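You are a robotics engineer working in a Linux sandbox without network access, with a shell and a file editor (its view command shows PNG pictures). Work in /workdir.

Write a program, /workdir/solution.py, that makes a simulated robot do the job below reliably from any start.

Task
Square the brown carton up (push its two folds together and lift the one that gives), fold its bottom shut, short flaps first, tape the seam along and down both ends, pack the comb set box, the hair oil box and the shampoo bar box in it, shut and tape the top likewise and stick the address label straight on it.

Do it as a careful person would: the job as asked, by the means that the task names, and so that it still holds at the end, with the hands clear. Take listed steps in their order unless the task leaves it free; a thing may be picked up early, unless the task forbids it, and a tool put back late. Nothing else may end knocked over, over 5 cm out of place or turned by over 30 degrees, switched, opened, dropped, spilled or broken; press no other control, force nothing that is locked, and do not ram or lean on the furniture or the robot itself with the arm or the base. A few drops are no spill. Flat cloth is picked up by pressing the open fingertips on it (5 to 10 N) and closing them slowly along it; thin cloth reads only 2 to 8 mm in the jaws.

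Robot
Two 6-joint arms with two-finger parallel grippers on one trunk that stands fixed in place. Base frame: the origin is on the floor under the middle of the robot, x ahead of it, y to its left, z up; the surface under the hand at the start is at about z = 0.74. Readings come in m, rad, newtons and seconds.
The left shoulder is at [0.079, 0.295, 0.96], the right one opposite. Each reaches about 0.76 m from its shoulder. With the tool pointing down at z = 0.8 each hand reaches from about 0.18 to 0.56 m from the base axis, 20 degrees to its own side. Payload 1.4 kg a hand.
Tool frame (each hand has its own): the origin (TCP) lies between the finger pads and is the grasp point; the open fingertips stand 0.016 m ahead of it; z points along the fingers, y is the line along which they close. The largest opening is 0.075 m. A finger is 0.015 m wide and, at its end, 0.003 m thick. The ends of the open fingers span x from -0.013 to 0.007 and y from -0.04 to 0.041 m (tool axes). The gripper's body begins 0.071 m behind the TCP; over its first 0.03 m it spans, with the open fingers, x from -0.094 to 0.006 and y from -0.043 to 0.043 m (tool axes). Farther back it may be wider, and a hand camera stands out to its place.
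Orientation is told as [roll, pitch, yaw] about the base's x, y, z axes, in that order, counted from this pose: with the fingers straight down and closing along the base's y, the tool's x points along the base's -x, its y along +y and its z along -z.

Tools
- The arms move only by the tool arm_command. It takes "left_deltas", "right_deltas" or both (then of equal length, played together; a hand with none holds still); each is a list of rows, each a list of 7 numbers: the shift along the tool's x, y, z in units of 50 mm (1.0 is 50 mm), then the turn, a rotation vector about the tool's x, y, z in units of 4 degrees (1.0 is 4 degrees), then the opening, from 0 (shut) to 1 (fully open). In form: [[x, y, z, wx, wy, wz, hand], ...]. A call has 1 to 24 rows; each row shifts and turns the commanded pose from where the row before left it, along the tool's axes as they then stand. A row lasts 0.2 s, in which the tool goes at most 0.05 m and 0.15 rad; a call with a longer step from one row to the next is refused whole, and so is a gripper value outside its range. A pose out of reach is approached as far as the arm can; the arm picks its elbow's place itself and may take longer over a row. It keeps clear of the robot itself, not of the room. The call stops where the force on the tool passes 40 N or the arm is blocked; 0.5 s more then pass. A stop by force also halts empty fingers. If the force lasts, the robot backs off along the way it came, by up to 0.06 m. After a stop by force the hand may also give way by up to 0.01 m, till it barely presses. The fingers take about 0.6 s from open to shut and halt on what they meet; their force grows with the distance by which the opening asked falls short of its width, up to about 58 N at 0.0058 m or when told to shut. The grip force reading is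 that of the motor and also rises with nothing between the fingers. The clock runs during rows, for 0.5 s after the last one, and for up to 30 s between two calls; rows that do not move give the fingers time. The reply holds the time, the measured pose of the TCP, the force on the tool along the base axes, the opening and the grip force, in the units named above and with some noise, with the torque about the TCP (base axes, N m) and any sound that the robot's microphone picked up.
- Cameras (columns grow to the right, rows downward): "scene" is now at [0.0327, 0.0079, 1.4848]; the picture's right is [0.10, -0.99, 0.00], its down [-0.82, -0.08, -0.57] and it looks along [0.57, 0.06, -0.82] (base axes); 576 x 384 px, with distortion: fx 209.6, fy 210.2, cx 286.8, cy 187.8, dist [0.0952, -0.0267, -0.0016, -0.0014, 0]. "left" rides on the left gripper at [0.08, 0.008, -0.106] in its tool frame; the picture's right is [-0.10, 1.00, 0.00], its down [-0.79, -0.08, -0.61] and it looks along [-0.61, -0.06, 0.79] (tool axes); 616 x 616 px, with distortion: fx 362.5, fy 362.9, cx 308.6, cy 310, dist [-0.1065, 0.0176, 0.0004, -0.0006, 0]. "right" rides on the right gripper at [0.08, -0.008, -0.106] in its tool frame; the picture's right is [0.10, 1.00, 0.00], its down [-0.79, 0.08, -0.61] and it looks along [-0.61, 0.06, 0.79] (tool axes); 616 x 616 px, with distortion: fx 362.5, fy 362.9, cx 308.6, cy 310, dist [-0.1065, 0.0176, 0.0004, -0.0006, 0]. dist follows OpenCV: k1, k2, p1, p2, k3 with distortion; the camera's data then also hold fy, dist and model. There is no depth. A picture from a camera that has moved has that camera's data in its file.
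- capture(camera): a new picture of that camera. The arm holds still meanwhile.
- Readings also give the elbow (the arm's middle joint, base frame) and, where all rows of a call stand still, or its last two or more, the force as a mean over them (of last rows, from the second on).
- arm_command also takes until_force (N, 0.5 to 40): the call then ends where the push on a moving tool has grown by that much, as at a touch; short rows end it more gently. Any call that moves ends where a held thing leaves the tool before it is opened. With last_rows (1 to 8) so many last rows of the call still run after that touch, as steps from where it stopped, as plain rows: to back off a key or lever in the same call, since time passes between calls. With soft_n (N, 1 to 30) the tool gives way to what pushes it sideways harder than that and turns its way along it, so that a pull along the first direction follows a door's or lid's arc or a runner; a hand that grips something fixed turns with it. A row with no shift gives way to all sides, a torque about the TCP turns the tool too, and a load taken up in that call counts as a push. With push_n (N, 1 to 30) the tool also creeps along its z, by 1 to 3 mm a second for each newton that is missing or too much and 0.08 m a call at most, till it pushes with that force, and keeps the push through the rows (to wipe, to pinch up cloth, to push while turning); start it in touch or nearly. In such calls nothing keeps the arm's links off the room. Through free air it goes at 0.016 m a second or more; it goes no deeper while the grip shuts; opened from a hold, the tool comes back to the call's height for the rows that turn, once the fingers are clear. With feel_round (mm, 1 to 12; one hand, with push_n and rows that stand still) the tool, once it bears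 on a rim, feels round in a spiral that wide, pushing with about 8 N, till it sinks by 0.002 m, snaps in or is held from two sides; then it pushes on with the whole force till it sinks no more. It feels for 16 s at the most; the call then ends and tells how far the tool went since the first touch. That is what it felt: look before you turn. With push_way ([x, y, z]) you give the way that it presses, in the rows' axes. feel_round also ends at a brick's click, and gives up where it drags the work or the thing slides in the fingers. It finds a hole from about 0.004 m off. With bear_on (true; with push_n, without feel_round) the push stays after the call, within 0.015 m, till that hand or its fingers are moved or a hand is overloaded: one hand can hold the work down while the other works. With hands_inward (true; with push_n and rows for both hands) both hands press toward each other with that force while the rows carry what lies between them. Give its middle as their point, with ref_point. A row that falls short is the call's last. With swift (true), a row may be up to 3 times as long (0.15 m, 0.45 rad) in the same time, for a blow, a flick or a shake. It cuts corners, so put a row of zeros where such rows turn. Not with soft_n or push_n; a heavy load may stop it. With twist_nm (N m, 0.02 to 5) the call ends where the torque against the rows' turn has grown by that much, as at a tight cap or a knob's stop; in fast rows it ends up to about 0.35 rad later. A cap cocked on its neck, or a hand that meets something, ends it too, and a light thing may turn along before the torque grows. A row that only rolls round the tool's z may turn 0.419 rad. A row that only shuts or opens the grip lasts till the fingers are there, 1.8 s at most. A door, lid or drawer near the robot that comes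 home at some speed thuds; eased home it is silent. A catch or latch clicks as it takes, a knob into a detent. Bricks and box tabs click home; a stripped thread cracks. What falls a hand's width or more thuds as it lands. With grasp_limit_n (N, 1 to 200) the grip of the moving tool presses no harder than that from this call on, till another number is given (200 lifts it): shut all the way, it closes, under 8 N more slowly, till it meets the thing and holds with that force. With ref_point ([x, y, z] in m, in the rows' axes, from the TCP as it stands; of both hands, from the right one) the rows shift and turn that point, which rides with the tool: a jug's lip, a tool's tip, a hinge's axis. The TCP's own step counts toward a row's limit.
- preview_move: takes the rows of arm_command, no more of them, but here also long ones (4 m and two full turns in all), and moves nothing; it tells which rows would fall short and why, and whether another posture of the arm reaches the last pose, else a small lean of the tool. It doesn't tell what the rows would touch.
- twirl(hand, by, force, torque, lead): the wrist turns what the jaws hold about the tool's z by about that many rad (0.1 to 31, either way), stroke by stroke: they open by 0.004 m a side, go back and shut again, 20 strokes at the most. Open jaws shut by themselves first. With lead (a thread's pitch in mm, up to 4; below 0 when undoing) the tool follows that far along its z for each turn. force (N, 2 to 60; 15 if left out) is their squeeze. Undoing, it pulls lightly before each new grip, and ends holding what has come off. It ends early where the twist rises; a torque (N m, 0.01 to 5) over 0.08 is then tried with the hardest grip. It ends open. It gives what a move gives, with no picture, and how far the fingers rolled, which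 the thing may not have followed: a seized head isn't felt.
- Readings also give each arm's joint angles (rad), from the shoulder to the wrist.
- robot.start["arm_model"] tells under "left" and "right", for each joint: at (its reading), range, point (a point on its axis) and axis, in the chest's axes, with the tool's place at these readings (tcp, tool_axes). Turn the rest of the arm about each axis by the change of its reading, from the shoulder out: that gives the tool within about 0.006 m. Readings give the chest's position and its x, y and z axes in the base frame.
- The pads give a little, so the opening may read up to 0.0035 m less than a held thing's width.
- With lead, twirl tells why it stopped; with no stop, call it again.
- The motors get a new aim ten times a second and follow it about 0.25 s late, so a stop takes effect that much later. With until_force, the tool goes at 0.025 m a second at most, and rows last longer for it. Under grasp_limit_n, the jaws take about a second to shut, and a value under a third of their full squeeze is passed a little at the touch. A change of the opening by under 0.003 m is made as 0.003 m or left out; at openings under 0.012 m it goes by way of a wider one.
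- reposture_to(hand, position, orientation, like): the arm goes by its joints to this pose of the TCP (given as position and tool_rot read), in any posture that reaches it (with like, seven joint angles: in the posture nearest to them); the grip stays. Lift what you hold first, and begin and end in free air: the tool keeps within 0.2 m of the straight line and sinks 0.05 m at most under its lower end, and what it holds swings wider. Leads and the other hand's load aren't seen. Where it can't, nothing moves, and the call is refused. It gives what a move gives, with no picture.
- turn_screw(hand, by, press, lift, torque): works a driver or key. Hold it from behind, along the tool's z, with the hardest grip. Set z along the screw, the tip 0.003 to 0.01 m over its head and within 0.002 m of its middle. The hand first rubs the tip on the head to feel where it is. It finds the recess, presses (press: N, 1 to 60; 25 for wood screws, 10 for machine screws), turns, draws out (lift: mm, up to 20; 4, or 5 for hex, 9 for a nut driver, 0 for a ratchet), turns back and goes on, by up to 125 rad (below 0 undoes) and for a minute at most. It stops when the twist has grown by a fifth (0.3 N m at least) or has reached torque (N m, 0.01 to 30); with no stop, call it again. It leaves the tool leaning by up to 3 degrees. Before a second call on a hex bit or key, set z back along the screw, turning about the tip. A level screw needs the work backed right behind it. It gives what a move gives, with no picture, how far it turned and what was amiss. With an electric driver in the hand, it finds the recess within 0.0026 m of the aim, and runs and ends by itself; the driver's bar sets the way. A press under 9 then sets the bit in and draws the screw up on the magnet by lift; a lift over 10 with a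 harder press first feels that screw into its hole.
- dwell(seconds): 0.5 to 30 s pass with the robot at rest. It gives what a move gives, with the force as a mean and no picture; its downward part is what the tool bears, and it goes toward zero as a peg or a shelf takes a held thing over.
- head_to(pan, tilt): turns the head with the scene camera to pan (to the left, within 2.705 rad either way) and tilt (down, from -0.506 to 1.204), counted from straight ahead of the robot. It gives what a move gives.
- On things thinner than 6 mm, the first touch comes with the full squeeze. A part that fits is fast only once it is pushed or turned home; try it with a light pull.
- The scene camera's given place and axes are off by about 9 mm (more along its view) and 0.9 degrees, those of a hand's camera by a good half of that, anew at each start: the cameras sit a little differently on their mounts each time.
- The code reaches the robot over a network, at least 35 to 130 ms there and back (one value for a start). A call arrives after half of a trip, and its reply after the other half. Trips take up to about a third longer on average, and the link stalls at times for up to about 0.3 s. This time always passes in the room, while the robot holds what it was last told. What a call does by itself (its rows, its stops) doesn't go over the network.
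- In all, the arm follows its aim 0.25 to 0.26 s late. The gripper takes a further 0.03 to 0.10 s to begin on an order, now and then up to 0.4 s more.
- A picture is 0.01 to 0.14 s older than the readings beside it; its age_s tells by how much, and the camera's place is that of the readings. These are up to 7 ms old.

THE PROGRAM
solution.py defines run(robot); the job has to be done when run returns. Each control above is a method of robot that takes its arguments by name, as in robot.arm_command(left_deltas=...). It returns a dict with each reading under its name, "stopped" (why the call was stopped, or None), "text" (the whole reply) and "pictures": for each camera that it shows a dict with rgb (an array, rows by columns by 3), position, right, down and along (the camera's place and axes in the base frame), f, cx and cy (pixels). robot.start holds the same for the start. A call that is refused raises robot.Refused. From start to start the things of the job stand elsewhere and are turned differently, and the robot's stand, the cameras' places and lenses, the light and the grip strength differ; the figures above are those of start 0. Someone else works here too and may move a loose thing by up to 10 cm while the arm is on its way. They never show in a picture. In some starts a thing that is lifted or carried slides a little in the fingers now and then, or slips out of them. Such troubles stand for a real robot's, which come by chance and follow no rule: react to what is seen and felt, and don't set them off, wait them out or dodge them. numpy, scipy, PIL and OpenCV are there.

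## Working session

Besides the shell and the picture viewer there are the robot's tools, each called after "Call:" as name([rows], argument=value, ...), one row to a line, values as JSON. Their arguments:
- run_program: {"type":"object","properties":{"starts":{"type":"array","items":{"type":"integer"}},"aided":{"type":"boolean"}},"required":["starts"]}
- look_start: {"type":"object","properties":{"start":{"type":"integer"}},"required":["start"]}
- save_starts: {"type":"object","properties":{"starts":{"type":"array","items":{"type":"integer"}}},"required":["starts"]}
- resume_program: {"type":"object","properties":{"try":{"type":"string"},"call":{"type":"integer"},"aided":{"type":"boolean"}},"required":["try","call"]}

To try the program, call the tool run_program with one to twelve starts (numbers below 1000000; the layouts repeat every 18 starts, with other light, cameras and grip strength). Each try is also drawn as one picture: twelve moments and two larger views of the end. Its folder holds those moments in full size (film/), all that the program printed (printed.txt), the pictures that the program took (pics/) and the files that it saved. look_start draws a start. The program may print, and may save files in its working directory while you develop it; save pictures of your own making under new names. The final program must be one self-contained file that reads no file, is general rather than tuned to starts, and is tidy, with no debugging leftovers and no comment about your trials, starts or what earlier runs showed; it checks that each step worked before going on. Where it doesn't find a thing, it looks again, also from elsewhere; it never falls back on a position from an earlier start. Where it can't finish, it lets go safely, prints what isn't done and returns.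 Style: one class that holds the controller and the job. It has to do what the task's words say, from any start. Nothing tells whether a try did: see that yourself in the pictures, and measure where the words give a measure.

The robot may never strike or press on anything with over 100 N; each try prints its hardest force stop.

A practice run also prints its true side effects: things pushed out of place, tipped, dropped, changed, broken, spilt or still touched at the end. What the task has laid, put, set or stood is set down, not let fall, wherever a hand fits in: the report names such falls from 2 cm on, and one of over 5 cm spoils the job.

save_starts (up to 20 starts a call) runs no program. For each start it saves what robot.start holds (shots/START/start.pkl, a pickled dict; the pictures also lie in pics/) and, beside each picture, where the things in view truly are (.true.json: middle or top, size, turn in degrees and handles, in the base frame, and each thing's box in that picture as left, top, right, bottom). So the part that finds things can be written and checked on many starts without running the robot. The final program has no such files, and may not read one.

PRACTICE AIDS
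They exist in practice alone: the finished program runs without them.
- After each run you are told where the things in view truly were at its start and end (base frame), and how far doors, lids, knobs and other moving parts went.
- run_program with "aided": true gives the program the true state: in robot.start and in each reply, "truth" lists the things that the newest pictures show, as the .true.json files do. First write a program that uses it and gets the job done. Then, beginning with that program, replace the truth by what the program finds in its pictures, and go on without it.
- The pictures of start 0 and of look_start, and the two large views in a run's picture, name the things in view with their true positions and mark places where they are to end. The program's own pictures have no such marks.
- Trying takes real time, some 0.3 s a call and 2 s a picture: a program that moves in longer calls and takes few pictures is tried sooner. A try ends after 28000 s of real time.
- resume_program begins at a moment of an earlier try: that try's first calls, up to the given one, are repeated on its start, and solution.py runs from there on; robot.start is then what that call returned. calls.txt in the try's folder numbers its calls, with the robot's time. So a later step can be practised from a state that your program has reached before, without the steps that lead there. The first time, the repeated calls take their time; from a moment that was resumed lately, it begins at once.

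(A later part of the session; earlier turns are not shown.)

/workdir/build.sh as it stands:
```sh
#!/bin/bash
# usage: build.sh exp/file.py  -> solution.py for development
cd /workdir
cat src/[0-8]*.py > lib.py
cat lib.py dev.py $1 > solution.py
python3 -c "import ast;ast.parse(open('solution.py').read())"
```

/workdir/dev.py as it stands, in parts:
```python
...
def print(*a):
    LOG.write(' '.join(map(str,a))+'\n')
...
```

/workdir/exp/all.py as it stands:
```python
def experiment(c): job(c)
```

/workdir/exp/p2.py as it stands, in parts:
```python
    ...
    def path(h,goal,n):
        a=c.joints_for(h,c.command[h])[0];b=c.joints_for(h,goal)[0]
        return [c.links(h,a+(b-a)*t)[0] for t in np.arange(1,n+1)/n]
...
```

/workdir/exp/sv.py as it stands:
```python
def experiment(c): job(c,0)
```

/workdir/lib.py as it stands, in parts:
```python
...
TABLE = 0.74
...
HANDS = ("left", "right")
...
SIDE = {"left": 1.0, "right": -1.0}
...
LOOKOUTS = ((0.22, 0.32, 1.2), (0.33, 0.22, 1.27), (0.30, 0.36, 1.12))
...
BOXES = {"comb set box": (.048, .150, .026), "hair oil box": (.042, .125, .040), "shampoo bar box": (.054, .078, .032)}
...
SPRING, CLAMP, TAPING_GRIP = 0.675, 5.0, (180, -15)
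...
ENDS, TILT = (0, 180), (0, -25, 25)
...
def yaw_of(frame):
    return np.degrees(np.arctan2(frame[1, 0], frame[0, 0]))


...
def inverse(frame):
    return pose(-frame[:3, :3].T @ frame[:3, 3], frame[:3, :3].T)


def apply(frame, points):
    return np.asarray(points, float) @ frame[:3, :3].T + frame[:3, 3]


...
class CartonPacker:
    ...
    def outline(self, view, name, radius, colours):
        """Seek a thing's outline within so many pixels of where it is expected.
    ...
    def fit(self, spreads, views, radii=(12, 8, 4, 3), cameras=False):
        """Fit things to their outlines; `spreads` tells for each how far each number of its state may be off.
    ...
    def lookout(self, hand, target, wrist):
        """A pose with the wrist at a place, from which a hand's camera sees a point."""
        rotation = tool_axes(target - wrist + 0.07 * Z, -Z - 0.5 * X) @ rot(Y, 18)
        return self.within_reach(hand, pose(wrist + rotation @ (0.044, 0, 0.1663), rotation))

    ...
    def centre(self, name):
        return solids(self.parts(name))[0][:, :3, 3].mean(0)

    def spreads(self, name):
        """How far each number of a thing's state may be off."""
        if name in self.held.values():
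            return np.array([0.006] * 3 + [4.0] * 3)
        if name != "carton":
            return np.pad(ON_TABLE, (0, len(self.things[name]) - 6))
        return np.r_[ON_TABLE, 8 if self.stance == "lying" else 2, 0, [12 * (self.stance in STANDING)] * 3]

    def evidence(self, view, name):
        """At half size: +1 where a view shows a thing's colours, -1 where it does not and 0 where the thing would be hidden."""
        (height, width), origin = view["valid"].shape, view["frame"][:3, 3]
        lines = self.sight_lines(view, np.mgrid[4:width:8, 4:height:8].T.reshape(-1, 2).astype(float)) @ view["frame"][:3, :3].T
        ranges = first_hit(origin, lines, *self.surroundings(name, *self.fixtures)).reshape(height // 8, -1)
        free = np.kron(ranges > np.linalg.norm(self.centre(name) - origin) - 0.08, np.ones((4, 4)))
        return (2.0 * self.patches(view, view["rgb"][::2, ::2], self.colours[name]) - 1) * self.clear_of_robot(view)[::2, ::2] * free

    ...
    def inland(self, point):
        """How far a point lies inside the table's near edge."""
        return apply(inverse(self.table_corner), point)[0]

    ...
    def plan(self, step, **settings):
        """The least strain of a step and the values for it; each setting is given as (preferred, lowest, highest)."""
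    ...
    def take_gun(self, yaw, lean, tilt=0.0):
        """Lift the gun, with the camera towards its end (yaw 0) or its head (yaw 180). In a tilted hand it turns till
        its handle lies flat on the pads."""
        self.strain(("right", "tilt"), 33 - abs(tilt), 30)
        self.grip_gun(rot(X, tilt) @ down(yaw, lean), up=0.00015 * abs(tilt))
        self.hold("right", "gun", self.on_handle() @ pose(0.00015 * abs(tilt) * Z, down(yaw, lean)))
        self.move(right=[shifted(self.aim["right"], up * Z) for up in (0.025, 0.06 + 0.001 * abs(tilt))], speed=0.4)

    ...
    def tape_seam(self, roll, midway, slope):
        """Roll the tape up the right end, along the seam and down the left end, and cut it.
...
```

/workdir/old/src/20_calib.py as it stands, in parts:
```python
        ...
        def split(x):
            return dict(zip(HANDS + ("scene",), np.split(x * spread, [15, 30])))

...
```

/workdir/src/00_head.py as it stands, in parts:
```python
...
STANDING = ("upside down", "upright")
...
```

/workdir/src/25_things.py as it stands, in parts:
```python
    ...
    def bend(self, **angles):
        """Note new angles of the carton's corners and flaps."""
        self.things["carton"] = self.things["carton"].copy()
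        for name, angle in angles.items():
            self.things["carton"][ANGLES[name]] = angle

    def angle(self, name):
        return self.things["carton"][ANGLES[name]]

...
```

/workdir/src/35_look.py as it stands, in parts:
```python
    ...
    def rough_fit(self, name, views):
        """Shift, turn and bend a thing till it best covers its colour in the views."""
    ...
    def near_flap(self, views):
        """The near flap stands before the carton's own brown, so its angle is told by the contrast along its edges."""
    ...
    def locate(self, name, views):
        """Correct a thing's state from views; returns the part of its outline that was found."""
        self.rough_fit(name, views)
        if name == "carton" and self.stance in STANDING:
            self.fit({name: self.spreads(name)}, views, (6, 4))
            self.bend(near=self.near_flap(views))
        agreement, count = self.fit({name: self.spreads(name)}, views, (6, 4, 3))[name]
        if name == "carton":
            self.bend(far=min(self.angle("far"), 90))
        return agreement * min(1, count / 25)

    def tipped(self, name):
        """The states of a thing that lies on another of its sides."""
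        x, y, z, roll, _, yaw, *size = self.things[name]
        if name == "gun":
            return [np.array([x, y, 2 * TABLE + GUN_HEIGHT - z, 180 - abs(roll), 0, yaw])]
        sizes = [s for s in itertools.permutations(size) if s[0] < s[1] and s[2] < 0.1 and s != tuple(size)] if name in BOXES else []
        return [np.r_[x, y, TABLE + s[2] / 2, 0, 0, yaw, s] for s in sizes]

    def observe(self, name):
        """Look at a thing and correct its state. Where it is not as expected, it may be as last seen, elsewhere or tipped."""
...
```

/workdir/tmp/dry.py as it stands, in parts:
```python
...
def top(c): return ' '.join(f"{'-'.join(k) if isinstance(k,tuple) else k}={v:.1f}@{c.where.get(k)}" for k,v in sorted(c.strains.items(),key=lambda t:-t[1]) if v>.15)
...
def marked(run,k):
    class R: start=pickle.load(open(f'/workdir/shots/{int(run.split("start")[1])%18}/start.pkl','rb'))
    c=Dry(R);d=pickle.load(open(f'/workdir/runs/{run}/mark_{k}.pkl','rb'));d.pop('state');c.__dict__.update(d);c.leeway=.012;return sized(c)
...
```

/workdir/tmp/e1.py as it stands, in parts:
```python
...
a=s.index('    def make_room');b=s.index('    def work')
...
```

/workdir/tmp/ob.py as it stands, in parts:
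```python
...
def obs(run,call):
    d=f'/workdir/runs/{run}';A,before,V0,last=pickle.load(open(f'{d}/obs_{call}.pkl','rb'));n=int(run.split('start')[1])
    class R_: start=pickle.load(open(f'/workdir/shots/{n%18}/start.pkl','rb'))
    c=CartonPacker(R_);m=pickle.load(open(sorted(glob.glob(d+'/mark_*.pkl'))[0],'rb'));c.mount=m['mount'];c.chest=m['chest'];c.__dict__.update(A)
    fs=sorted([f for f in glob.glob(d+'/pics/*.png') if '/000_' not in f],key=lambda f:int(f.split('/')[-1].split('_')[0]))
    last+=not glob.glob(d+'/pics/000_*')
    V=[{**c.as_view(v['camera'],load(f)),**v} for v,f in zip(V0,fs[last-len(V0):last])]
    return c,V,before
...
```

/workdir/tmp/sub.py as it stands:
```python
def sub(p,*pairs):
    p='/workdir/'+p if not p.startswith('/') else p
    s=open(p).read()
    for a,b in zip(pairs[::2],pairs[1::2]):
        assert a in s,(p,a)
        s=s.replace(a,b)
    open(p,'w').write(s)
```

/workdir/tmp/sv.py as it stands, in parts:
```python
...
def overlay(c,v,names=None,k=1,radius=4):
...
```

View /workdir/runs/103_start130/film.png

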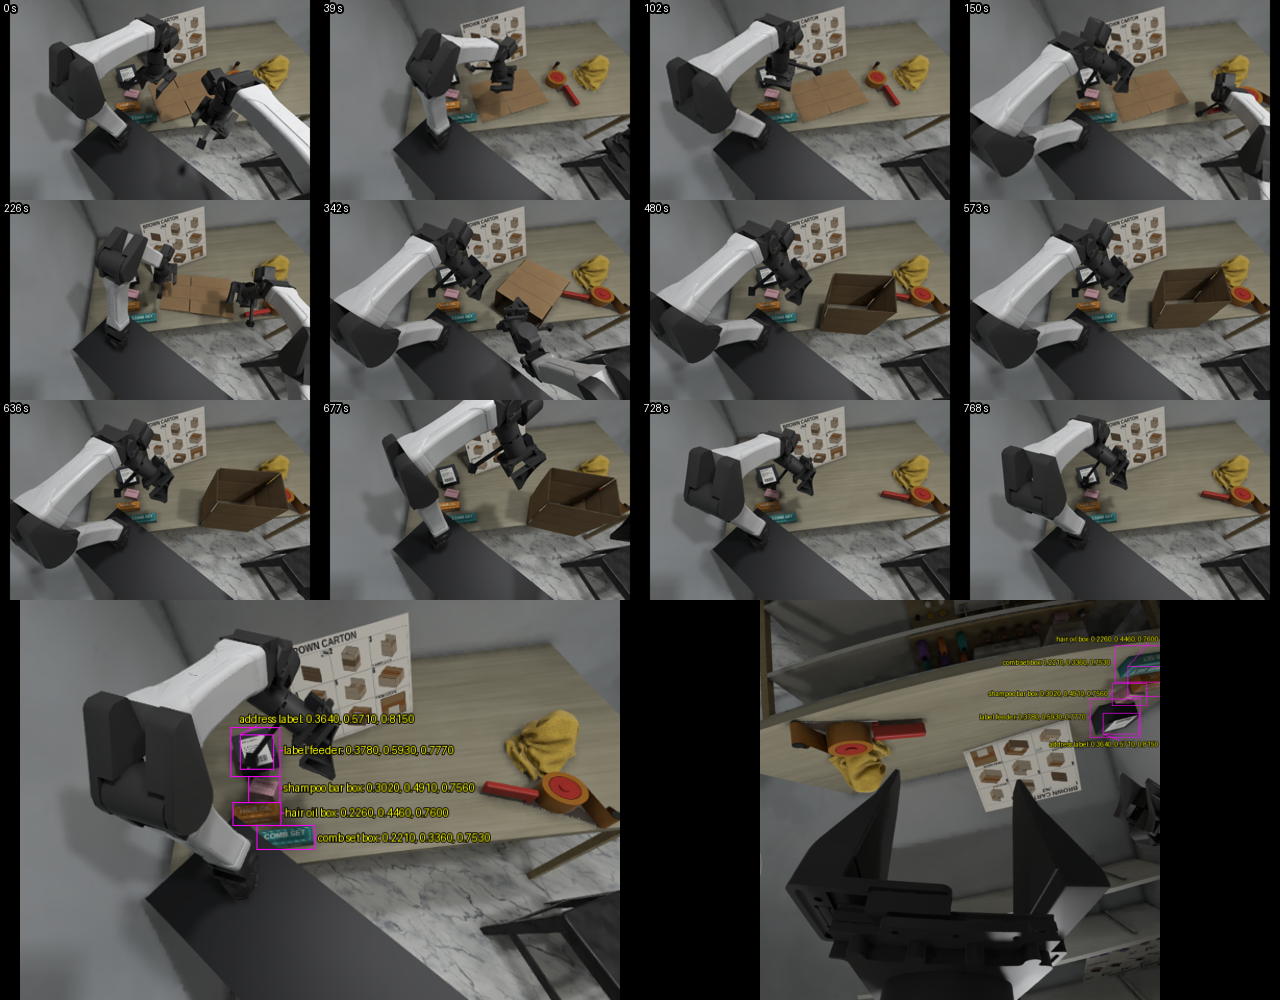

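```bash
cd /workdir; grep -E "glance|SEE" runs/103_start197/log.txt | tail -9 | cut -c1-200; cat tmp/ob.py; sed -n '/def fit/,/^    def [a-z_]*(self.*$/p' src/25_things.py | head -5; sed -n '83,263p' src/25_things.py
```

```text
  SEE #589 p158 carton q [0.73] [ 0.366 -0.168] 38.0 [88. 90. 95. 90. 92.] TRUE W=88 bb=90 fb=90 ft=1 lb=99 rb=95 off [ 5. -1.] -1.0 tilt 90
    glance #596 p161 carton q [0.75] [ 0.366 -0.168] 38.0 [88. 90. 95. 90. 92.] TRUE W=88 bb=90 fb=90 ft=1 lb=99 rb=95 off [ 5. -1.] -1.0 tilt 90
  SEE #612 p164 carton q [0.88] [ 0.295 -0.261] 2.6 [93.  0.  0.  0.  0.] TRUE W=88 bb=90 bt=1 fb=90 ft=1 lb=97 rb=94 off [45. -2.] 0.6 tilt 180
    glance #618 p167 carton q [0.08] [ 0.261 -0.238] -24.0 [95.  0.  0.  0.  0.] TRUE W=88 bb=90 bt=1 fb=90 ft=1 lb=97 rb=94 off [11. 21.] -26.0 tilt 180
  SEE #628 p170 carton q [0.85] [ 0.294 -0.263] 2.4 [93.  0.  0.  0.  0.] TRUE W=88 bb=90 bt=1 fb=90 ft=1 lb=97 rb=94 off [44. -4.] 0.4 tilt 180
    glance #634 p173 carton q [0.07] [ 0.259 -0.239] -22.1 [97.  0.  0.  0.  0.] TRUE W=88 bb=90 bt=1 fb=90 ft=1 lb=97 rb=94 off [ 9. 20.] -24.1 tilt 180
  SEE #644 p176 carton q [0.87] [ 0.294 -0.26 ] 2.3 [92.  0.  0.  0.  0.] TRUE W=88 bb=90 bt=1 fb=90 ft=1 lb=97 rb=94 off [44. -1.] 0.3 tilt 180
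    glance #650 p179 carton q [0.1] [ 0.263 -0.241] -23.2 [95.  0.  0.  0.  0.] TRUE W=88 bb=90 bt=1 fb=90 ft=1 lb=97 rb=94 off [13. 18.] -25.2 tilt 180
  SEE #660 p182 carton q [0.86] [ 0.295 -0.262] 2.5 [95.  0.  0.  0.  0.] TRUE W=88 bb=90 bt=1 fb=90 ft=1 lb=97 rb=94 off [45. -3.] 0.5 tilt 180
# saved observations of a run: c,views,before = obs(run,call)
import sys;sys.path.insert(0,'/workdir/tmp')
from sv import *
import re
def obs(run,call):
    d=f'/workdir/runs/{run}';A,before,V0,last=pickle.load(open(f'{d}/obs_{call}.pkl','rb'));n=int(run.split('start')[1])
    class R_: start=pickle.load(open(f'/workdir/shots/{n%18}/start.pkl','rb'))
    c=CartonPacker(R_);m=pickle.load(open(sorted(glob.glob(d+'/mark_*.pkl'))[0],'rb'));c.mount=m['mount'];c.chest=m['chest'];c.__dict__.update(A)
    fs=sorted([f for f in glob.glob(d+'/pics/*.png') if '/000_' not in f],key=lambda f:int(f.split('/')[-1].split('_')[0]))
    last+=not glob.glob(d+'/pics/000_*')
    V=[{**c.as_view(v['camera'],load(f)),**v} for v,f in zip(V0,fs[last-len(V0):last])]
    return c,V,before
def seen(run,name='carton',kind='SEE'):
    return [(int(re.search(r'#(\d+)',l)[1]),l.strip()) for l in open(f'/workdir/runs/{run}/log.txt') if l.strip().startswith(kind) and f' {name} q' in l and 'q []' not in l]
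def show(c,V,names=None,w=420,cols=3):
    ims=[cv2.resize(overlay(c,v,names),(w,w*v['rgb'].shape[0]//v['rgb'].shape[1]),interpolation=cv2.INTER_AREA) for v in V]
    ims=[np.pad(i,((0,w-len(i)),(0,0),(0,0))) for i in ims];ims+=[ims[0]*0]*(-len(ims)%cols)
    cv2.imwrite('/workdir/tmp/m.png',np.vstack([np.hstack(ims[i:i+cols]) for i in range(0,len(ims),cols)])[...,::-1])
def surveyed(run):
    d=f'/workdir/runs/{run}';n=int(run.split('start')[1])
    class R_: start=pickle.load(open(f'/workdir/shots/{n%18}/start.pkl','rb'))
    c=CartonPacker(R_);m=pickle.load(open(d+'/mark_0.pkl','rb'));c.__dict__.update({k:m[k] for k in('mount','chest','things','fixtures','errors','table_corner','table_colour')})
    fs=sorted([f for f in glob.glob(d+'/pics/*.png') if '/000_' not in f],key=lambda f:int(f.split('/')[-1].split('_')[0]))[:m['pic']];V=[]
    for f in fs:
        v=c.as_view(f.split('_')[-1][:-4],load(f));q=v.get('q',V and V[-1].get('q'));v['arms']={h:(q,.075) for h in HANDS};V.append(v)
    return c,V

def crops(c,V,name,r=.2,w=400):
    def crop(v):
        p=c.project(v,c.centre(name)[None])[0];s=abs(c.project(v,c.centre(name)[None]+r*v['frame'][:3,0])[0]-p).max();k=w/2/s
        M=np.array([[k,0,w/2-p[0]*k],[0,k,w/2-p[1]*k]]);a=cv2.warpAffine(v['rgb'],M,(w,w),flags=cv2.INTER_CUBIC);b=a.copy()
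        F,S=solids(c.parts(name));part,loc,_=edge_points(S,.005)
        for q in (c.project(v,placed(F[part],loc))-p)*k+w/2: cv2.circle(b,tuple(int(x) for x in q),0,(0,255,0),-1)
        return np.vstack([a,b])
    cv2.imwrite('/workdir/tmp/m.png',np.hstack([crop(v) for v in V])[...,::-1])
    def fit(self, spreads, views, radii=(12, 8, 4, 3), cameras=False):
        """Fit things to their outlines; `spreads` tells for each how far each number of its state may be off.

        With `cameras`, the robot's errors are fitted too. Returns for each thing the part of its outline that was
        found where it now belongs, and how many points that are.
    # ------------------------------------------------------------------ seeing

    @staticmethod
    def chroma(rgb):
        light = np.log(np.maximum(rgb.astype(np.float32), 0) + 4)
        return light[..., ::2] - light[..., 1:2]

    def balance(self, views):
        """Find each camera's cast, from where greys, the table and the carton lie among its colours."""
        casts = np.stack(np.meshgrid(np.arange(-12, 25), np.arange(-36, -3), indexing="ij"), -1).reshape(-1, 2)
        for camera in CAMERAS:
            rgb = np.vstack([cv2.blur(v["rgb"], (3, 3))[::3, ::3].reshape(-1, 3) for v in views if v["camera"] == camera])
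            counts = np.histogram2d(*self.chroma(rgb[rgb[:, 1] > 45]).T, 200, [(-1.005, 0.995)] * 2)[0]
            density = np.log(cv2.GaussianBlur(counts, (0, 0), 1.5) + 1)
            spots = [casts + 100 + np.round(np.array(COLOURS[c][0]) * 100).astype(int) for c in ("grey", "table", "brown")]
            self.table_colour[camera] = casts[np.argmax(sum(density[tuple(s.T)] for s in spots))] / 100

    def share(self, view, rgb, colours):
        """How much nearer (0 to 1) pixel values are to these colours than to any other."""
        if colours == ("white",):
            if "white" not in view:
                sample = view["rgb"][::4, ::4]
                table = sample[self.share(view, sample, ("table",)) > 0.7, 1]
                view["white"] = 0.75 * np.percentile(table, 70) if len(table) > 50 else 90
            return np.minimum(self.share(view, rgb, ("grey",)), np.clip(0.5 + 1.5 * (rgb[..., 1] / view["white"] - 1), 0, 1))
        chroma = self.chroma(rgb) - self.table_colour[view["camera"]].astype(np.float32)
        if colours == ("brown",):
            # The carton's dark inside, lit by its own walls, is more strongly coloured.
            chroma *= np.clip(rgb[..., 1:2] / np.float32(42), 0.6, 1)
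        nearest = [np.inf, np.inf]
        for colour, samples in COLOURS.items():
            for u, v in samples:
                distance = np.hypot(chroma[..., 0] - u, chroma[..., 1] - v)
                nearest[colour in colours] = np.minimum(nearest[colour in colours], distance)
        return nearest[0] / (nearest[0] + nearest[1])

    def clear_of_robot(self, view):
        """Mask of the pixels that the robot does not hide."""
        if "clear" not in view:
            rim = np.vstack([np.linspace(a, b, 20) for a, b in itertools.combinations(CORNERS[1::2], 2)])
            groups = [rim * TRUNK[1] + TRUNK[0]]
            for h, (q, width) in view["arms"].items():
                centres, radii = self.balls(h, self.true_pose(h, q), width, loaded=False)
                shells = centres[:, None] + (radii[:, None, None] + 0.002) * np.vstack([CORNERS * 1.3, np.eye(3), -np.eye(3)])
                members = [range(8), range(8, 16), range(16, 20), [18, 20, 21], [19, 22, 23, 24, 25],
                           range(25, 31), range(30, 34)]
                if view["camera"] == h:
                    del members[3]
                groups += [shells[list(m)].reshape(-1, 3) for m in members]
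            view["clear"] = view["valid"].copy()
            for points in groups:
                ahead = points[apply(inverse(view["frame"]), points)[:, 2] > 0.02]
                if len(ahead) > 2:
                    cv2.fillConvexPoly(view["clear"], cv2.convexHull(self.project(view, ahead).astype(np.int32)), 0)
        return view["clear"]

    def sample(self, view, pixels):
        """Values at a grid of pixels, and which of them show something besides the robot."""
        pixels = np.clip(pixels, -9, 2000).astype(np.float32)
        rgb = cv2.remap(view["rgb"].astype(np.float32), pixels, None, cv2.INTER_LINEAR)
        return rgb, cv2.remap(self.clear_of_robot(view), pixels, None, cv2.INTER_NEAREST) > 0

    @staticmethod
    def grid(xs, ys, height):
        return np.stack(np.meshgrid(np.arange(*xs, CELL), np.arange(*ys, CELL), height, indexing="ij"), -1)[:, :, 0]

    def patches(self, view, rgb, colours):
        """Where a picture shows these colours; print on white counts as white."""
        mask = np.uint8(self.share(view, rgb, colours) > 0.5)
        return cv2.morphologyEx(mask, cv2.MORPH_CLOSE, np.ones((5, 5))) if colours == ("white",) else mask

    def top_view(self, views, colours, height):
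        """A map of one height: from +1 where all views show these colours to -1 where none does."""
        grid = self.grid(*MAP, height)
        hits, seen = np.zeros((2,) + grid.shape[:2], np.float32)
        for view in views:
            rgb, clear = self.sample(view, self.project(view, grid))
            hits += clear * self.patches(view, rgb, colours)
            seen += clear
        return (2 * hits - seen) / (seen + 0.2)

    def best_match(self, evidence, template, turns):
        """Score, x, y and yaw at which a square template fits a map best."""
        best, middle = (-np.inf,), (len(template) - 1) / 2
        for yaw in turns:
            turn = cv2.getRotationMatrix2D((middle, middle), float(yaw), 1)
            score = cv2.filter2D(evidence, -1, cv2.warpAffine(template.astype(np.float32), turn, template.shape),
                                 borderType=cv2.BORDER_CONSTANT)
            i, j = np.unravel_index(score.argmax(), score.shape)
            best = max(best, (score[i, j] / np.abs(template).sum(), MAP[0][0] + i * CELL, MAP[1][0] + j * CELL, yaw))
        return best

    def search(self, name, views, turns):
        """Move a thing's state to where its footprint best covers its colour, at any of these yaws."""
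        state = self.things[name] * np.r_[0, 0, 1, 1, 1, 0, np.ones(len(self.things[name]) - 6)]
        frames, sizes = solids(self.parts(name, state))
        top = np.max(frames[:, 2, 3] + np.sum(np.abs(frames[:, 2, :3]) * sizes, 1) / 2)
        reach = (np.max(np.linalg.norm(frames[:, :2, 3], axis=1) + np.linalg.norm(sizes, axis=1) / 2) // CELL + 5) * CELL
        cells = self.grid((-reach, reach + CELL / 2), (-reach, reach + CELL / 2), 2.0)
        lines = unit((0.002, 0.002, -1)) * np.ones((cells[..., 0].size, 1))
        inside = binary_fill_holes(np.isfinite(first_hit(cells.reshape(-1, 3), lines, frames, sizes + 0.002)).reshape(cells.shape[:2]))
        template = 1.7 * inside - 0.7 * binary_dilation(inside, iterations=4)
        evidence = self.top_view(views, self.colours[name], top - 0.002)
        taken = distances(self.grid(*MAP, TABLE + 0.02).reshape(-1, 3), *self.surroundings(name, *self.fixtures)).min(1, initial=1) < 0.004
        evidence[taken.reshape(evidence.shape)] = -0.3
        state[[0, 1, 5]] = self.best_match(evidence, template, turns)[1:]
        self.things[name] = state

    def outline(self, view, name, radius, colours):
        """Seek a thing's outline within so many pixels of where it is expected.

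        Returns how many points of it are in sight and, for those found, their part, place, normal and pixel.
        """
        frames, sizes = solids(self.parts(name))
        part, local, along = edge_points(sizes, 0.014 if name == "carton" else 0.008)
        origin, axes = view["frame"][:3, 3], view["frame"][:3, :3]
        points = placed(frames[part], local)
        pixels = self.project(view, points)
        tangent = self.project(view, placed(frames[part], local + 0.004 * along)) - pixels
        normals = tangent[:, ::-1] * (1, -1) / (np.linalg.norm(tangent, axis=1, keepdims=True) + 1e-9)
        covered = [np.isfinite(first_hit(origin, self.sight_lines(view, pixels + s * normals) @ axes.T, frames, sizes)) for s in (-0.3, 0.3)]
        normals[covered[1]] *= -1
        keep = np.flatnonzero((covered[0] != covered[1]) & (np.linalg.norm(tangent, axis=1) > 0.4)
                              & np.all((pixels > 0) & (pixels < view["rgb"].shape[1::-1]), axis=1))
        hidden = first_hit(origin, self.sight_lines(view, pixels[keep]) @ axes.T, *self.surroundings(name))
        keep = keep[hidden > np.linalg.norm(points[keep] - origin, axis=1) - 0.012]
        if len(keep) == 0:
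            return 0, keep, local[keep], normals[keep], pixels[keep]
        offsets = np.arange(-radius - 4, radius + 4.1, 0.5)
        rgb, clear = self.sample(view, pixels[keep, None] + offsets[:, None] * normals[keep, None])
        total = np.cumsum(np.clip(2 * self.share(view, cv2.blur(rgb, (2, 1)), colours) - 0.5, 0, 1), axis=1)
        drop = (2 * total[:, 8:-8] - total[:, :-16] - total[:, 16:]) / 8
        best = np.argmax(drop - 0.25 * (offsets[8:-8] / radius) ** 2, axis=1)
        rows = np.arange(len(keep))
        slope = np.sum((rgb[:, 2:] - rgb[:, :-2]) ** 2, axis=2)
        near = best[:, None] + 7 + np.arange(-3, 4)
        weights = slope[rows[:, None], near] ** 2 + 1e-9
        offset = np.sum(offsets[near + 1] * weights, axis=1) / weights.sum(1)
        in_sight = clear[:, 2 * radius:2 * radius + 17].all(1)
        found = clear[rows[:, None], best[:, None] + np.arange(17)].all(1) & (drop[rows, best] > 0.4)
        keep = keep[found]
        return in_sight.sum(), part[keep], local[keep], normals[keep], pixels[keep] + offset[found, None] * normals[keep]

    def fit(self, spreads, views, radii=(12, 8, 4, 3), cameras=False):
        """Fit things to their outlines; `spreads` tells for each how far each number of its state may be off.

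        With `cameras`, the robot's errors are fitted too. Returns for each thing the part of its outline that was
        found where it now belongs, and how many points that are.
        """
        prior = {n: self.things[n] for n in spreads}
        free = {n: np.flatnonzero(spreads[n]) for n in spreads}
        cuts = np.cumsum([len(f) for f in free.values()])
        x = np.r_[np.zeros(cuts[-1]), np.concatenate([self.errors[c] for c in CAMERAS]) / ERROR_SPREAD if cameras else []]

        def states(x):
            changed = {n: prior[n].copy() for n in spreads}
            for n, change in zip(spreads, np.split(x, cuts)):
                changed[n][free[n]] += change * np.array(spreads[n])[free[n]]
            return changed

        def misses(x):
            frames = {n: solids(self.parts(n, state))[0] for n, state in states(x).items()}
            errors = self.split_errors(x[cuts[-1]:]) if cameras else None
            eyes = [self.camera_frame(v, errors) if cameras else v["frame"] for v in views]
            return np.concatenate([np.sum((self.project(views[i], placed(frames[n][part], local), eyes[i]) - pixels) * normals, 1)
                                   for i, n, _, part, local, normals, pixels in sights])

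        def residuals(x):
            return np.r_[misses(x) * trust / 2, x[:cuts[-1]], self.error_prior(x[cuts[-1]:]) if cameras else []]

        for radius in radii:
            sights = [(i, n, *self.outline(v, n, radius, self.colours[n])) for i, v in enumerate(views) for n in spreads]
            for scale in (radius / 2, radius / 5):
                trust = 1 / np.sqrt(1 + (misses(x) / scale) ** 2) ** 1.5
                x = x + newton_step(residuals, x)
            self.things.update(states(x))
            if cameras:
                self.adopt_errors(x[cuts[-1]:], views)
        agree = np.abs(misses(x)) < 2
        owner = np.repeat([s[1] for s in sights], [len(s[3]) for s in sights])
        return {n: (agree[owner == n].sum() / (1 + sum(s[2] for s in sights if s[1] == n)), agree[owner == n].sum()) for n in spreads}
```

```bash
cd /workdir; cat > tmp/t28.py <<'E'
import sys;sys.path.insert(0,'/workdir/tmp')
from ob import *
c,V,before=obs('103_start197',618)
c.things['carton']=before.copy();print(c.stance,before)
print([c.outline(v,'carton',4,c.colours['carton'])[0] for v in V])
print(c.fit({'carton':c.spreads('carton')},V,(6,4,3)),c.things['carton'])
c.things['carton']=before.copy()
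ims=[cv2.resize(overlay(c,v,['carton']),(420,420*v['rgb'].shape[0]//v['rgb'].shape[1])) for v in V]
ev=[cv2.resize(np.repeat(((c.evidence(v,'carton')+1)*127).astype(np.uint8)[...,None],3,2),i.shape[1::-1]) for v,i in zip(V,ims)]
pad=lambda i:np.pad(i,((0,420-len(i)),(0,0),(0,0)))
cv2.imwrite('tmp/m.png',np.vstack([np.hstack([pad(i) for i in ims]),np.hstack([pad(i) for i in ev])])[...,::-1])
E
python3 tmp/t28.py
```

```text
on its side [ 0.2947 -0.2612  0.74    0.      0.      2.6195 92.8833  0.      0.      0.      0.    ]
[np.int64(39), np.int64(23), np.int64(102)]
{'carton': (np.float64(0.6415094339622641), np.int64(102))} [ 0.292  -0.2625  0.74    0.      0.      2.7313 92.1507  0.      0.      0.      0.    ]
```

View /workdir/tmp/m.png

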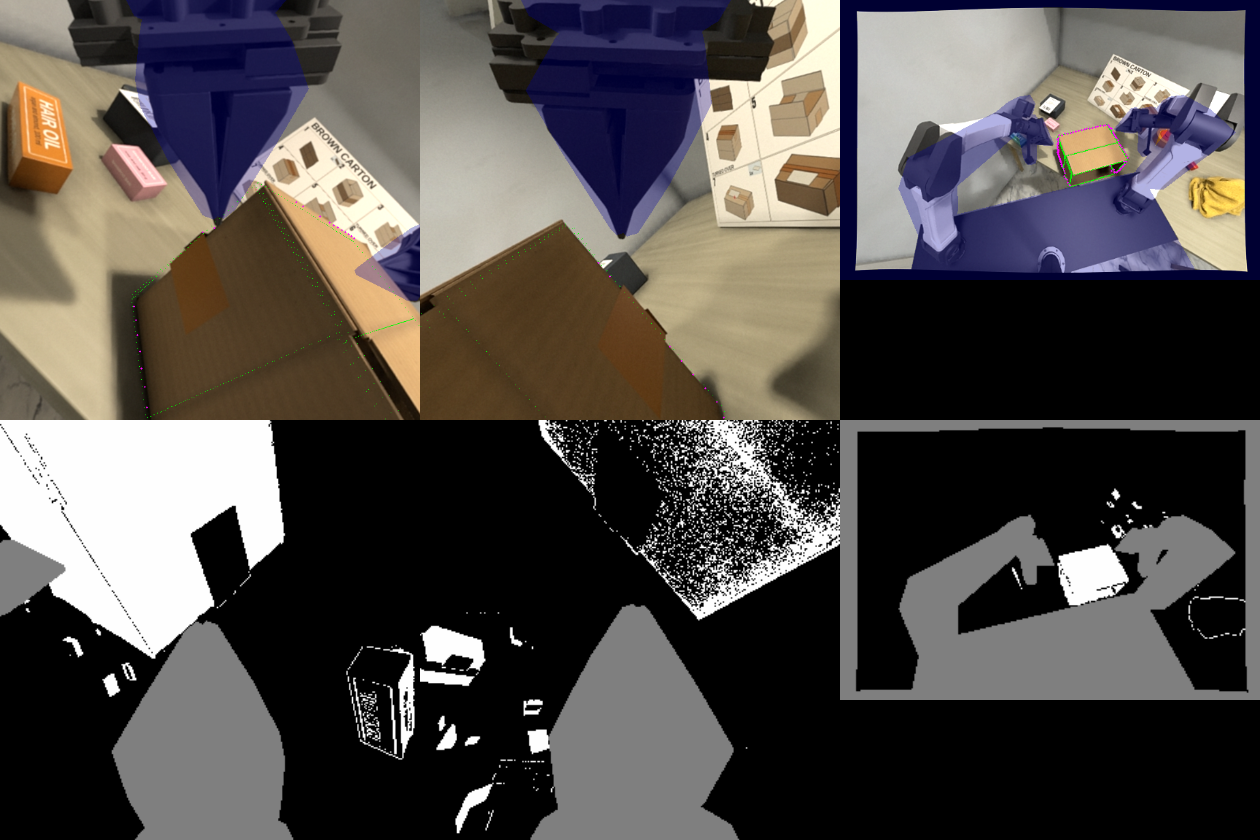

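```bash
cd /workdir; python3 - <<'E'
import sys;sys.path.insert(0,'tmp')
from sub import sub
sub('src/35_look.py','''        """Correct a thing's state from views; returns the part of its outline that was found."""
        self.rough_fit(name, views)
        if name == "carton" and self.stance in STANDING:
            self.fit({name: self.spreads(name)}, views, (6, 4))
            self.bend(near=self.near_flap(views))
        agreement, count = self.fit({name: self.spreads(name)}, views, (6, 4, 3))[name]
        if name == "carton":
            self.bend(far=min(self.angle("far"), 90))
        return agreement * min(1, count / 25)
''','''        """Correct a thing's state from views; returns the part of its outline that was found.

        Colours may mislead in deep shade, so where little is found, the outline alone is tried.
        """
        before, found = self.things[name], []
        self.rough_fit(name, views)
        for self.things[name] in (self.things[name], before):
            if name == "carton" and self.stance in STANDING:
                self.fit({name: self.spreads(name)}, views, (6, 4))
                self.bend(near=self.near_flap(views))
            agreement, count = self.fit({name: self.spreads(name)}, views, (6, 4, 3))[name]
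            if name == "carton":
                self.bend(far=min(self.angle("far"), 90))
            found.append((agreement * min(1, count / 25), self.things[name]))
            if found[0][0] > 0.4:
                break
        agreement, self.things[name] = max(found, key=lambda f: f[0])
        return agreement
''')
E
grep -n "def bend" -A8 src/25_things.py; cat src/45_flaps.py; sed -n 1,110p src/00_head.py
```

```text
24:    def bend(self, **angles):
25-        """Note new angles of the carton's corners and flaps."""
26-        self.things["carton"] = self.things["carton"].copy()
27-        for name, angle in angles.items():
28-            self.things["carton"][ANGLES[name]] = angle
29-
30-    def angle(self, name):
31-        return self.things["carton"][ANGLES[name]]
32-

    # ------------------------------------------------------------------ folding the flaps

    def hinge(self, name, angle):
        """Frame on a flap's crease: z runs along the flap as it stands at an angle, x towards its inner side."""
        frame, size = self.parts("carton")[(ANGLES[name] - ANGLES["near"]) * (2 if self.stance == "upright" else 3)]
        return frame @ pose(size[2] / 2 * Z, rot(Y, angle))

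    def on_flap(self, name, angle, rotation, force, along, radius, off):
        """Waypoint with closed fingertips on the outside of a flap; the rotation is in the carton's axes."""
        hinge = self.hinge(name, angle)
        return tip_at(apply(hinge, (-off, along, radius)), self.place("carton")[:3, :3] @ rotation), force * hinge[:3, 0]

    def bend_flap(self, name, to, along, tilt):
        """Pinch a flap and bend it in, bearing down so that the carton stays put. A new crease is stiff."""
        hand, side, start = "right" if name in HANDS else "left", 1 if name in ("near", "right") else -1, self.angle(name)

        def pinch(angle, back=0.0):
            return self.hinge(name, angle) @ pose((0, side * along, 0.063), rot(X, -side * tilt) @ down(-90 * side)) @ pose(-back * Z)

        self.touched = ("carton",)
        self.travel(hand, pinch(start, 0.05), 0.05)
        self.glance("carton")
        self.settle(hand)
        self.move(**{hand: pinch(start)}, speed=0.6)
        self.settle(hand)
        self.move(**{hand: 0.015})
        self.grip(hand, 0.0, 30)
        self.check(0.001 < self.width(hand) < 0.007, f"the {name} flap is not between the fingers")
        angles = np.linspace(start, to, 7)
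        self.follow(hand, [[-5 * Z]] + [[pinch(a) for a in angles[i:i + 2]] for i in (1, 3, 5)], 0.025, f"the {name} flap jams", 0.6)
        self.wait(5 if to > 60 else 1)
        self.bend(**{name: 0.56 * to})
        self.move(**{hand: [pinch(0.75 * to), (pinch(0.57 * to), 0 * Z)]})
        self.grip(hand, 0.03)
        self.move(**{hand: pinch(0.57 * to, 0.06)})

    def shut_near(self, tilt):
        """Push both short flaps deep into the carton, so that they spring back to level, and bend the near flap in.

        Where packed things stop the right short flap, the right hand holds it down till the near flap lies on it.
        """
        packed = self.stance == "upright"
        deepest = {1: 149, -1: 118 if packed else 149}

        def flap(side, angle, force=0.0, x=0.0, radius=0.065, off=0.005):
            rotation = rot(Y, -np.interp(angle, (0, 90), (22, 12))) @ down(-90 * side, np.interp(angle, (90, 156), (35, 16)))
            return self.on_flap(HANDS[side < 0], angle, rotation, force, side * x, radius, off)

        def leave(side):
            return [flap(side, a) for a in (135, 120, 105, 90, 70, 50)] + [flap(side, 10, 0, 0, 0.1, 0.03)]

        self.touched = ("carton",)
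        for h in HANDS:
            self.travel(h, flap(SIDE[h], 10, 0, 0, 0.1, 0.03)[0], 0.0)
        self.glance("carton")
        self.both(lambda s: flap(s, 10, off=0.01))
        self.settle(*HANDS)
        self.both(lambda s: [flap(s, min(a, deepest[s]), min(a / 30, 4)) for a in np.linspace(30, 149, 10)], 0.6)
        self.wait(8)
        self.bend(left=93, right=93)
        self.move(leave(1), [flap(-1, 105, 2), flap(-1, 98, 2, 0.03)] if packed else leave(-1))
        self.bend_flap("near", 80, 0.106, tilt)
        if packed:
            self.move(right=[(shifted(self.aim["right"], 0.01 * Z), 0 * Z), shifted(self.aim["right"], (0, -0.02, 0.1))], speed=0.6)

    def shut_far(self, tilt, lean):
        """Bend the far flap in while the right hand presses the near one flat, out of the other hand's way."""
        start = self.angle("near")

        def press(angle, force=0.0, off=0.0):
            return self.on_flap("near", angle, rot(Y, -lean) @ down(90, lean), force, -0.07, 0.055, 0.003 + off)

        self.touched = ("carton",)
        self.travel("right", shifted(press(start, off=0.015)[0], 0.04 * Z), 0.0)
        self.glance("carton")
        self.move(right=press(start, off=0.012))
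        self.move(right=[press(a, f) for a, f in zip(np.linspace(start, 90, 5), (0, 2, 4, 5, 6))], speed=0.5)
        self.bend(near=90)
        self.bend_flap("far", 80, 0.106, tilt)
        self.bend(near=50)
        self.move(right=[press(90), press(70), press(48), press(48, off=0.02), shifted(press(48, off=0.02)[0], 0.04 * Z)], speed=0.6)
"""Square up, fold, tape, pack and label a brown carton with two arms.

The robot first calibrates its arms and cameras against each other. It knows each thing as a set of boxes, whose
outline it fits to the pictures. Every step is rehearsed on that model, to choose where and how it can be done.
"""
import contextlib
import copy
import functools
import itertools
import re

import cv2
import numpy as np
from scipy.ndimage import binary_dilation, binary_fill_holes
from scipy.sparse import coo_matrix
from scipy.sparse.csgraph import connected_components
from scipy.spatial.transform import Rotation

X, Y, Z = np.eye(3)
CORNERS = np.array(list(itertools.product((-0.5, 0.5), repeat=3)))
TABLE = 0.74
MAP, CELL = ((-0.15, 1.0), (-0.85, 0.85)), 0.004

# The robot.
HANDS = ("left", "right")
CAMERAS = HANDS + ("scene",)
SIDE = {"left": 1.0, "right": -1.0}
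TOOL_DOWN = np.diag([-1.0, 1.0, -1.0])
FULL_OPENING = 0.075
TIP = np.array([-0.002, 0.0, 0.016])
JOINT_LOW = np.array([-2.583, -1.536, 0.035, -1.536, 0.035, -2.059])
JOINT_HIGH = np.array([3.019, 2.059, 3.054, 1.536, 3.107, 2.059])
JOINT_FLEX = np.array([0, 0.0012, 0, 0.0075, 0.016, 0.016])
JOINT_STIFFNESS = np.array([80.0, 80.0, 80.0, 10.0, 10.0, 10.0])
JOINT_FRICTION = np.array([0.004, 0.010, 0.010, 0.007, 0.007, 0.006])
TRUNK = ((-.07, 0, .828), (.46, .86, .076))
RIGHT_SHOULDER = (0.06, -0.3)

# Balls (x, y, z, radius) that fill the arm: a finger, from its pad; the hand, in the tool's frame; the wrist motor.
FINGER_BALLS = np.array([(-.002, .003, .011, .005), (-.008, .007, -.008, .008), (-.030, .007, -.016, .007),
                         (-.006, .011, -.032, .012), (-.055, .012, -.038, .011), (-.005, .014, -.058, .015),
                         (-.045, .014, -.060, .016), (-.080, .014, -.060, .016)])
HAND_BALLS = np.array([(-.062, 0, -.104, .038), (-.026, 0, -.104, .038), (-.044, 0, -.125, .036),
                       (-.044, 0, -.170, .034), (.035, 0, -.122, .012), (.083, 0, -.118, .021)])
WRIST_BALLS = np.array([(.045, 0, .031), (.080, 0, .033), (.050, .045, .032)])

# How far the true robot may differ from its readings: joint offsets, arm base, camera shift and camera turn.
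ARM_SPREAD = [0.01, 0.012, 0.015, 0.04, 0.03, 0.04] + [0.015] * 3 + [0.004, 0.004, 0.008] + [0.006] * 3
ERROR_SPREAD = np.array(ARM_SPREAD * 2 + [0.007, 0.007, 0.012] + [0.01] * 3)

# Joint angles (degrees, the same for both arms) that show the table from all sides, high above the things on it.
REST = (0, -17, 103, 79, 90, 0)
SURVEY = ((12, -36, 154, 27, 67, 59), (-13, -39, 124, 66, 40, 66), (14, 2, 118, 36, 86, 109),
          (30, -13, 88, 72, 75, 79), (23, 24, 95, 54, 87, 64), (42, -8, 117, 60, 106, 30),
          (25, 25, 88, 62, 88, 1), (39, -6, 146, -12, 101, -86), (6, 11, 108, 44, 76, -60),
          (22, 25, 87, 64, 89, -87), (17, 13, 86, 51, 77, -90), (20, -24, 97, 72, 95, -67))

# Places of the left wrist (the right one's are mirrored) from which the hands watch the work.
LOOKOUTS = ((0.22, 0.32, 1.2), (0.33, 0.22, 1.27), (0.30, 0.36, 1.12))

# Colours as (log red/green, log blue/green), counted from the table's.
COLOURS = {"table": [(0, 0)], "grey": [(-.05, .17)], "brown": [(.165, -.16)], "pink": [(.2, .21)],
           "orange": [(.29, -.42), (.37, -.7), (.42, -1.0)], "yellow": [(.12, -.55), (.19, -.9), (.26, -1.3)],
           "teal": [(-.35, .15), (-.8, .17)], "red": [(.7, .05), (1.1, .03)]}
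LOOKS = {"carton": ("brown",), "comb set box": ("teal",), "hair oil box": ("orange",), "shampoo bar box": ("pink",),
         "label": ("white",), "gun": ("red", "pink")}

# The things. The carton's length lies along its seam; its flaps count near, left, far, right.
LENGTH, WIDTH, HEIGHT, FLAP, BOARD = 0.240, 0.170, 0.101, 0.0845, 0.004
ANGLES = {"corner": 6, "near": 7, "left": 8, "far": 9, "right": 10}
BOXES = {"comb set box": (.048, .150, .026), "hair oil box": (.042, .125, .040), "shampoo bar box": (.054, .078, .032)}
LABEL = (.114, .076, .001)
FEEDER = ((.026, 0, -.0378), (.118, .120, .0745))
HUB, ROLLER, HANDLE, GRIP = np.array([(.039, .009, .0555), (.142, -.053, .029), (-.085, -.018, .0325), (-.06, -.018, .022)])
GUN_BALLS = np.array([(x, y, z, .013) for x, y in ((.142, -.053), (.125, -.03)) for z in (.012, .042)]
                     + [(.038 + .03 * np.cos(a), .008 + .03 * np.sin(a), .027, .028) for a in np.arange(6) * np.pi / 3]
                     + [(x, -.018, .029, .016) for x in (-.05, -.08, -.11, -.14)])
ON_TABLE = np.array([.01, .01, 0, 0, 0, 5])
LEAFLET = (.420, .285, 18)
GUN_WEIGHT, GUN_CENTRE, GUN_HEIGHT, HANDLE_END = 4.2, np.array([.03, -.005, .027]), 0.057, 0.065

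# The job. A crease springs back to a part of the angle at which it was held; boxes go to the far wall (1), the near
# wall (-1) or between the two; the fingertips reach so deep below a box's top.
SPRING, CLAMP, TAPING_GRIP = 0.675, 5.0, (180, -15)
WALL = {"comb set box": 1, "hair oil box": -1, "shampoo bar box": 0}
DEPTH = {"comb set box": 0.017, "hair oil box": 0.017, "shampoo bar box": 0.012}
ENDS, TILT = (0, 180), (0, -25, 25)
BOX_GRIP = {"along": (0, -0.015, 0.015), "lean": (16, 6, 24), "tilt": (0, -15, 15)}
MOST_STRAIN, TRIES = 8.0, 5
STANDING = ("upside down", "upright")
STATIONS = {"squaring": (0.47, -0.04, 0), "upside down": (0.42, -0.06, 12),
            "taping": (0.415, -0.075, 48), "turning": (0.41, -0.05, 5), "packing": (0.42, -0.04, 5),
            "upright": (0.45, -0.135, 6), "gun": (0.38, -0.53, 45), "flipping": (0.41, -0.42, 185),
            "aside": (0.42, 0.42, 0)}
ASKEW = np.array([0.06, 0.12, 14]) / 45
CHANGING = ("aim", "opening", "push", "load", "carried", "working_point", "held", "grasp", "things", "stance", "touched",
            "gun_home")


def unit(v):
    v = np.asarray(v, float)
    return v / np.linalg.norm(v)


def rot(axis, degrees):
    return cv2.Rodrigues(unit(axis) * np.radians(degrees))[0]


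def pose(position=(0, 0, 0), rotation=np.eye(3)):
    frame = np.eye(4)
```

```bash
cd /workdir; cat > tmp/t29.py <<'E'
import sys;sys.path.insert(0,'/workdir/tmp');a=sys.argv;sys.argv=a[:1]
from dry import *
c=marked('103_start130',3);T=c.table_corner;H=yaw_of(T);print(T[:2,3],H,c.inland((0,0,TABLE)))
stance=a[1];c.stance=stance.replace('_',' ')
if stance=='upright':
    for k in BOXES: c.things.pop(k)
def place(u,yaw,half):
    d=np.radians(yaw-H);inl=.085*np.cos(d)+half*abs(np.sin(d))+.004
    foot=apply(inverse(T),(0.06,-.3,TABLE))[1];return (*apply(T,(inl,foot+u,0))[:2],yaw)
def whole(tilt,**v): c.take_gun(*TAPING_GRIP,tilt);c.tape_seam(6.5,**v)
short={"along": (0.01, 0, 0.02), "tilt": (28, 18, 34)};near, far = {"tilt": (76, 68, 85)}, {"tilt": (50 if c.stance == "upright" else 70, 35, 85), "lean": (15, 10, 28)}
steps={'left':(functools.partial(c.bend_flap,'left',46),short,(0,0,0,0)),'right':(functools.partial(c.bend_flap,'right',46),short,(0,22,0,0)),'near':(c.shut_near,near,(0,22,0,22)),'far':(c.shut_far,far,(46,95,0,95)),
 'tape':(whole,{"tilt":TILT,"midway": (-0.045, -0.07, -0.03), "slope": (89, 84, 100)},(50,95,45,95))}
for n in a[2].split(','):
    st,se,fl=steps[n];print(n)
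    for yaw in ((55,63,70,78) if n=='tape' else (13,28,43,55)):
        out=[]
        for u in (-.12,-.06,0,.06,.12):
            x,y,_=place(u,yaw,.06);c.things['carton']=np.r_[x,y,TABLE,0,0,yaw,90,fl]
            for h in HANDS: c.aim[h]=c.lookout(h,c.centre('carton'),np.array(LOOKOUTS[0])*(1,SIDE[h],1))
            s,v=c.plan(st,**se);out.append(f"({x:.2f},{y:.2f}) {s:.1f} "+(top(c).split(' ')[0].split('=')[0]+'@'+top(c).split(' ')[0].split('@')[-1] if s>1 else ''))
        print(' ',yaw,' | '.join(out),flush=True)
E
./build.sh exp/all.py; (timeout 500 python3 tmp/t29.py upside_down tape,far > tmp/a.log 2>&1 &); timeout 500 python3 tmp/t29.py upside_down left,right,near; sleep 5; cat tmp/a.log
```

```text
[-0.051  0.492] 45.0 -0.3119999999999994
left
  13 (0.56,0.03) 758.7 right-reach@bend_flap+11 | (0.52,0.07) 911.9 right-reach@bend_flap+8 | (0.48,0.12) 1252.9 right-reach@bend_flap+8 | (0.43,0.16) 1829.3 right-reach@bend_flap+8 | (0.39,0.20) 2735.2 right-reach@bend_flap+8
  28 (0.56,0.03) 165.3 right-reach@bend_flap+11 | (0.52,0.07) 220.1 right-reach@bend_flap+11 | (0.47,0.11) 356.8 right-reach@bend_flap+11 | (0.43,0.16) 634.0 right-reach@bend_flap+11 | (0.39,0.20) 1145.3 right-reach@bend_flap+8
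  43 (0.55,0.02) 0.2  | (0.51,0.06) 0.6  | (0.46,0.10) 11.7 right-reach@bend_flap+11 | (0.42,0.15) 78.9 right-reach@bend_flap+11 | (0.38,0.19) 271.2 right-reach@bend_flap+11
  55 (0.55,0.03) 54.7 right-reach@bend_flap+17 | (0.51,0.07) 0.4  | (0.47,0.11) 0.0  | (0.43,0.15) 6.0 right-reach@bend_flap+11 | (0.39,0.19) 84.4 right-reach@bend_flap+11
right
  13 (0.56,0.03) 79.8 right-reach@bend_flap+17 | (0.52,0.07) 135.0 right-reach@bend_flap+17 | (0.48,0.12) 276.6 right-reach@bend_flap+17 | (0.43,0.16) 565.0 right-reach@bend_flap+17 | (0.39,0.20) 1083.6 right-reach@bend_flap+17
  28 (0.56,0.03) 25.9 right-reach@bend_flap+11 | (0.52,0.07) 0.2  | (0.47,0.11) 0.9  | (0.43,0.16) 43.8 right-reach@bend_flap+17 | (0.39,0.20) 223.0 right-reach@bend_flap+17
  43 (0.55,0.02) 177.0 right-reach@bend_flap+11 | (0.51,0.06) 37.1 right-reach@bend_flap+11 | (0.46,0.10) 1.0  | (0.42,0.15) 0.1  | (0.38,0.19) 0.1 
  55 (0.55,0.03) 670.2 right-reach@bend_flap+11 | (0.51,0.07) 319.1 right-reach@bend_flap+11 | (0.47,0.11) 142.4 right-reach@bend_flap+11 | (0.43,0.15) 65.3 right-reach@bend_flap+11 | (0.39,0.19) 39.6 right-reach@bend_flap+11
near
  13 (0.56,0.03) 122.5 right-reach@shut_near+17 | (0.52,0.07) 24.0 left-reach@bend_flap+22 | (0.48,0.12) 57.4 left-reach@bend_flap+17 | (0.43,0.16) 60.2 left-reach@bend_flap+17 | (0.39,0.20) 60.0 left-reach@bend_flap+17
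  28 (0.56,0.03) 974.1 right-reach@shut_near+17 | (0.52,0.07) 410.4 right-reach@shut_near+17 | (0.47,0.11) 130.8 right-reach@shut_near+24 | (0.43,0.16) 31.9 right-reach@shut_near+17 | (0.39,0.20) 26.2 left-reach@bend_flap+17
  43 (0.55,0.02) 2704.1 right-reach@shut_near+17 | (0.51,0.06) 1589.1 right-reach@shut_near+17 | (0.46,0.10) 887.2 right-reach@shut_near+17 | (0.42,0.15) 474.7 right-reach@shut_near+17 | (0.38,0.19) 261.1 right-reach@shut_near+17
  55 (0.55,0.03) 5439.5 right-reach@shut_near+17 | (0.51,0.07) 3744.7 right-reach@shut_near+17 | (0.47,0.11) 2569.4 right-reach@shut_near+17 | (0.43,0.15) 1822.2 right-reach@shut_near+17 | (0.39,0.19) 1346.8 right-reach@shut_near+17
[-0.051  0.492] 45.0 -0.3119999999999994
tape
  55 (0.55,0.03) 329.5 left-reach@tape_seam+37 | (0.51,0.07) 30.8 arms@lead+1 | (0.47,0.11) 21.8 arms@tape_seam+44 | (0.43,0.15) 21.3 arms@tape_seam+50 | (0.39,0.19) 76.7 right-reach@tape_seam+57
```

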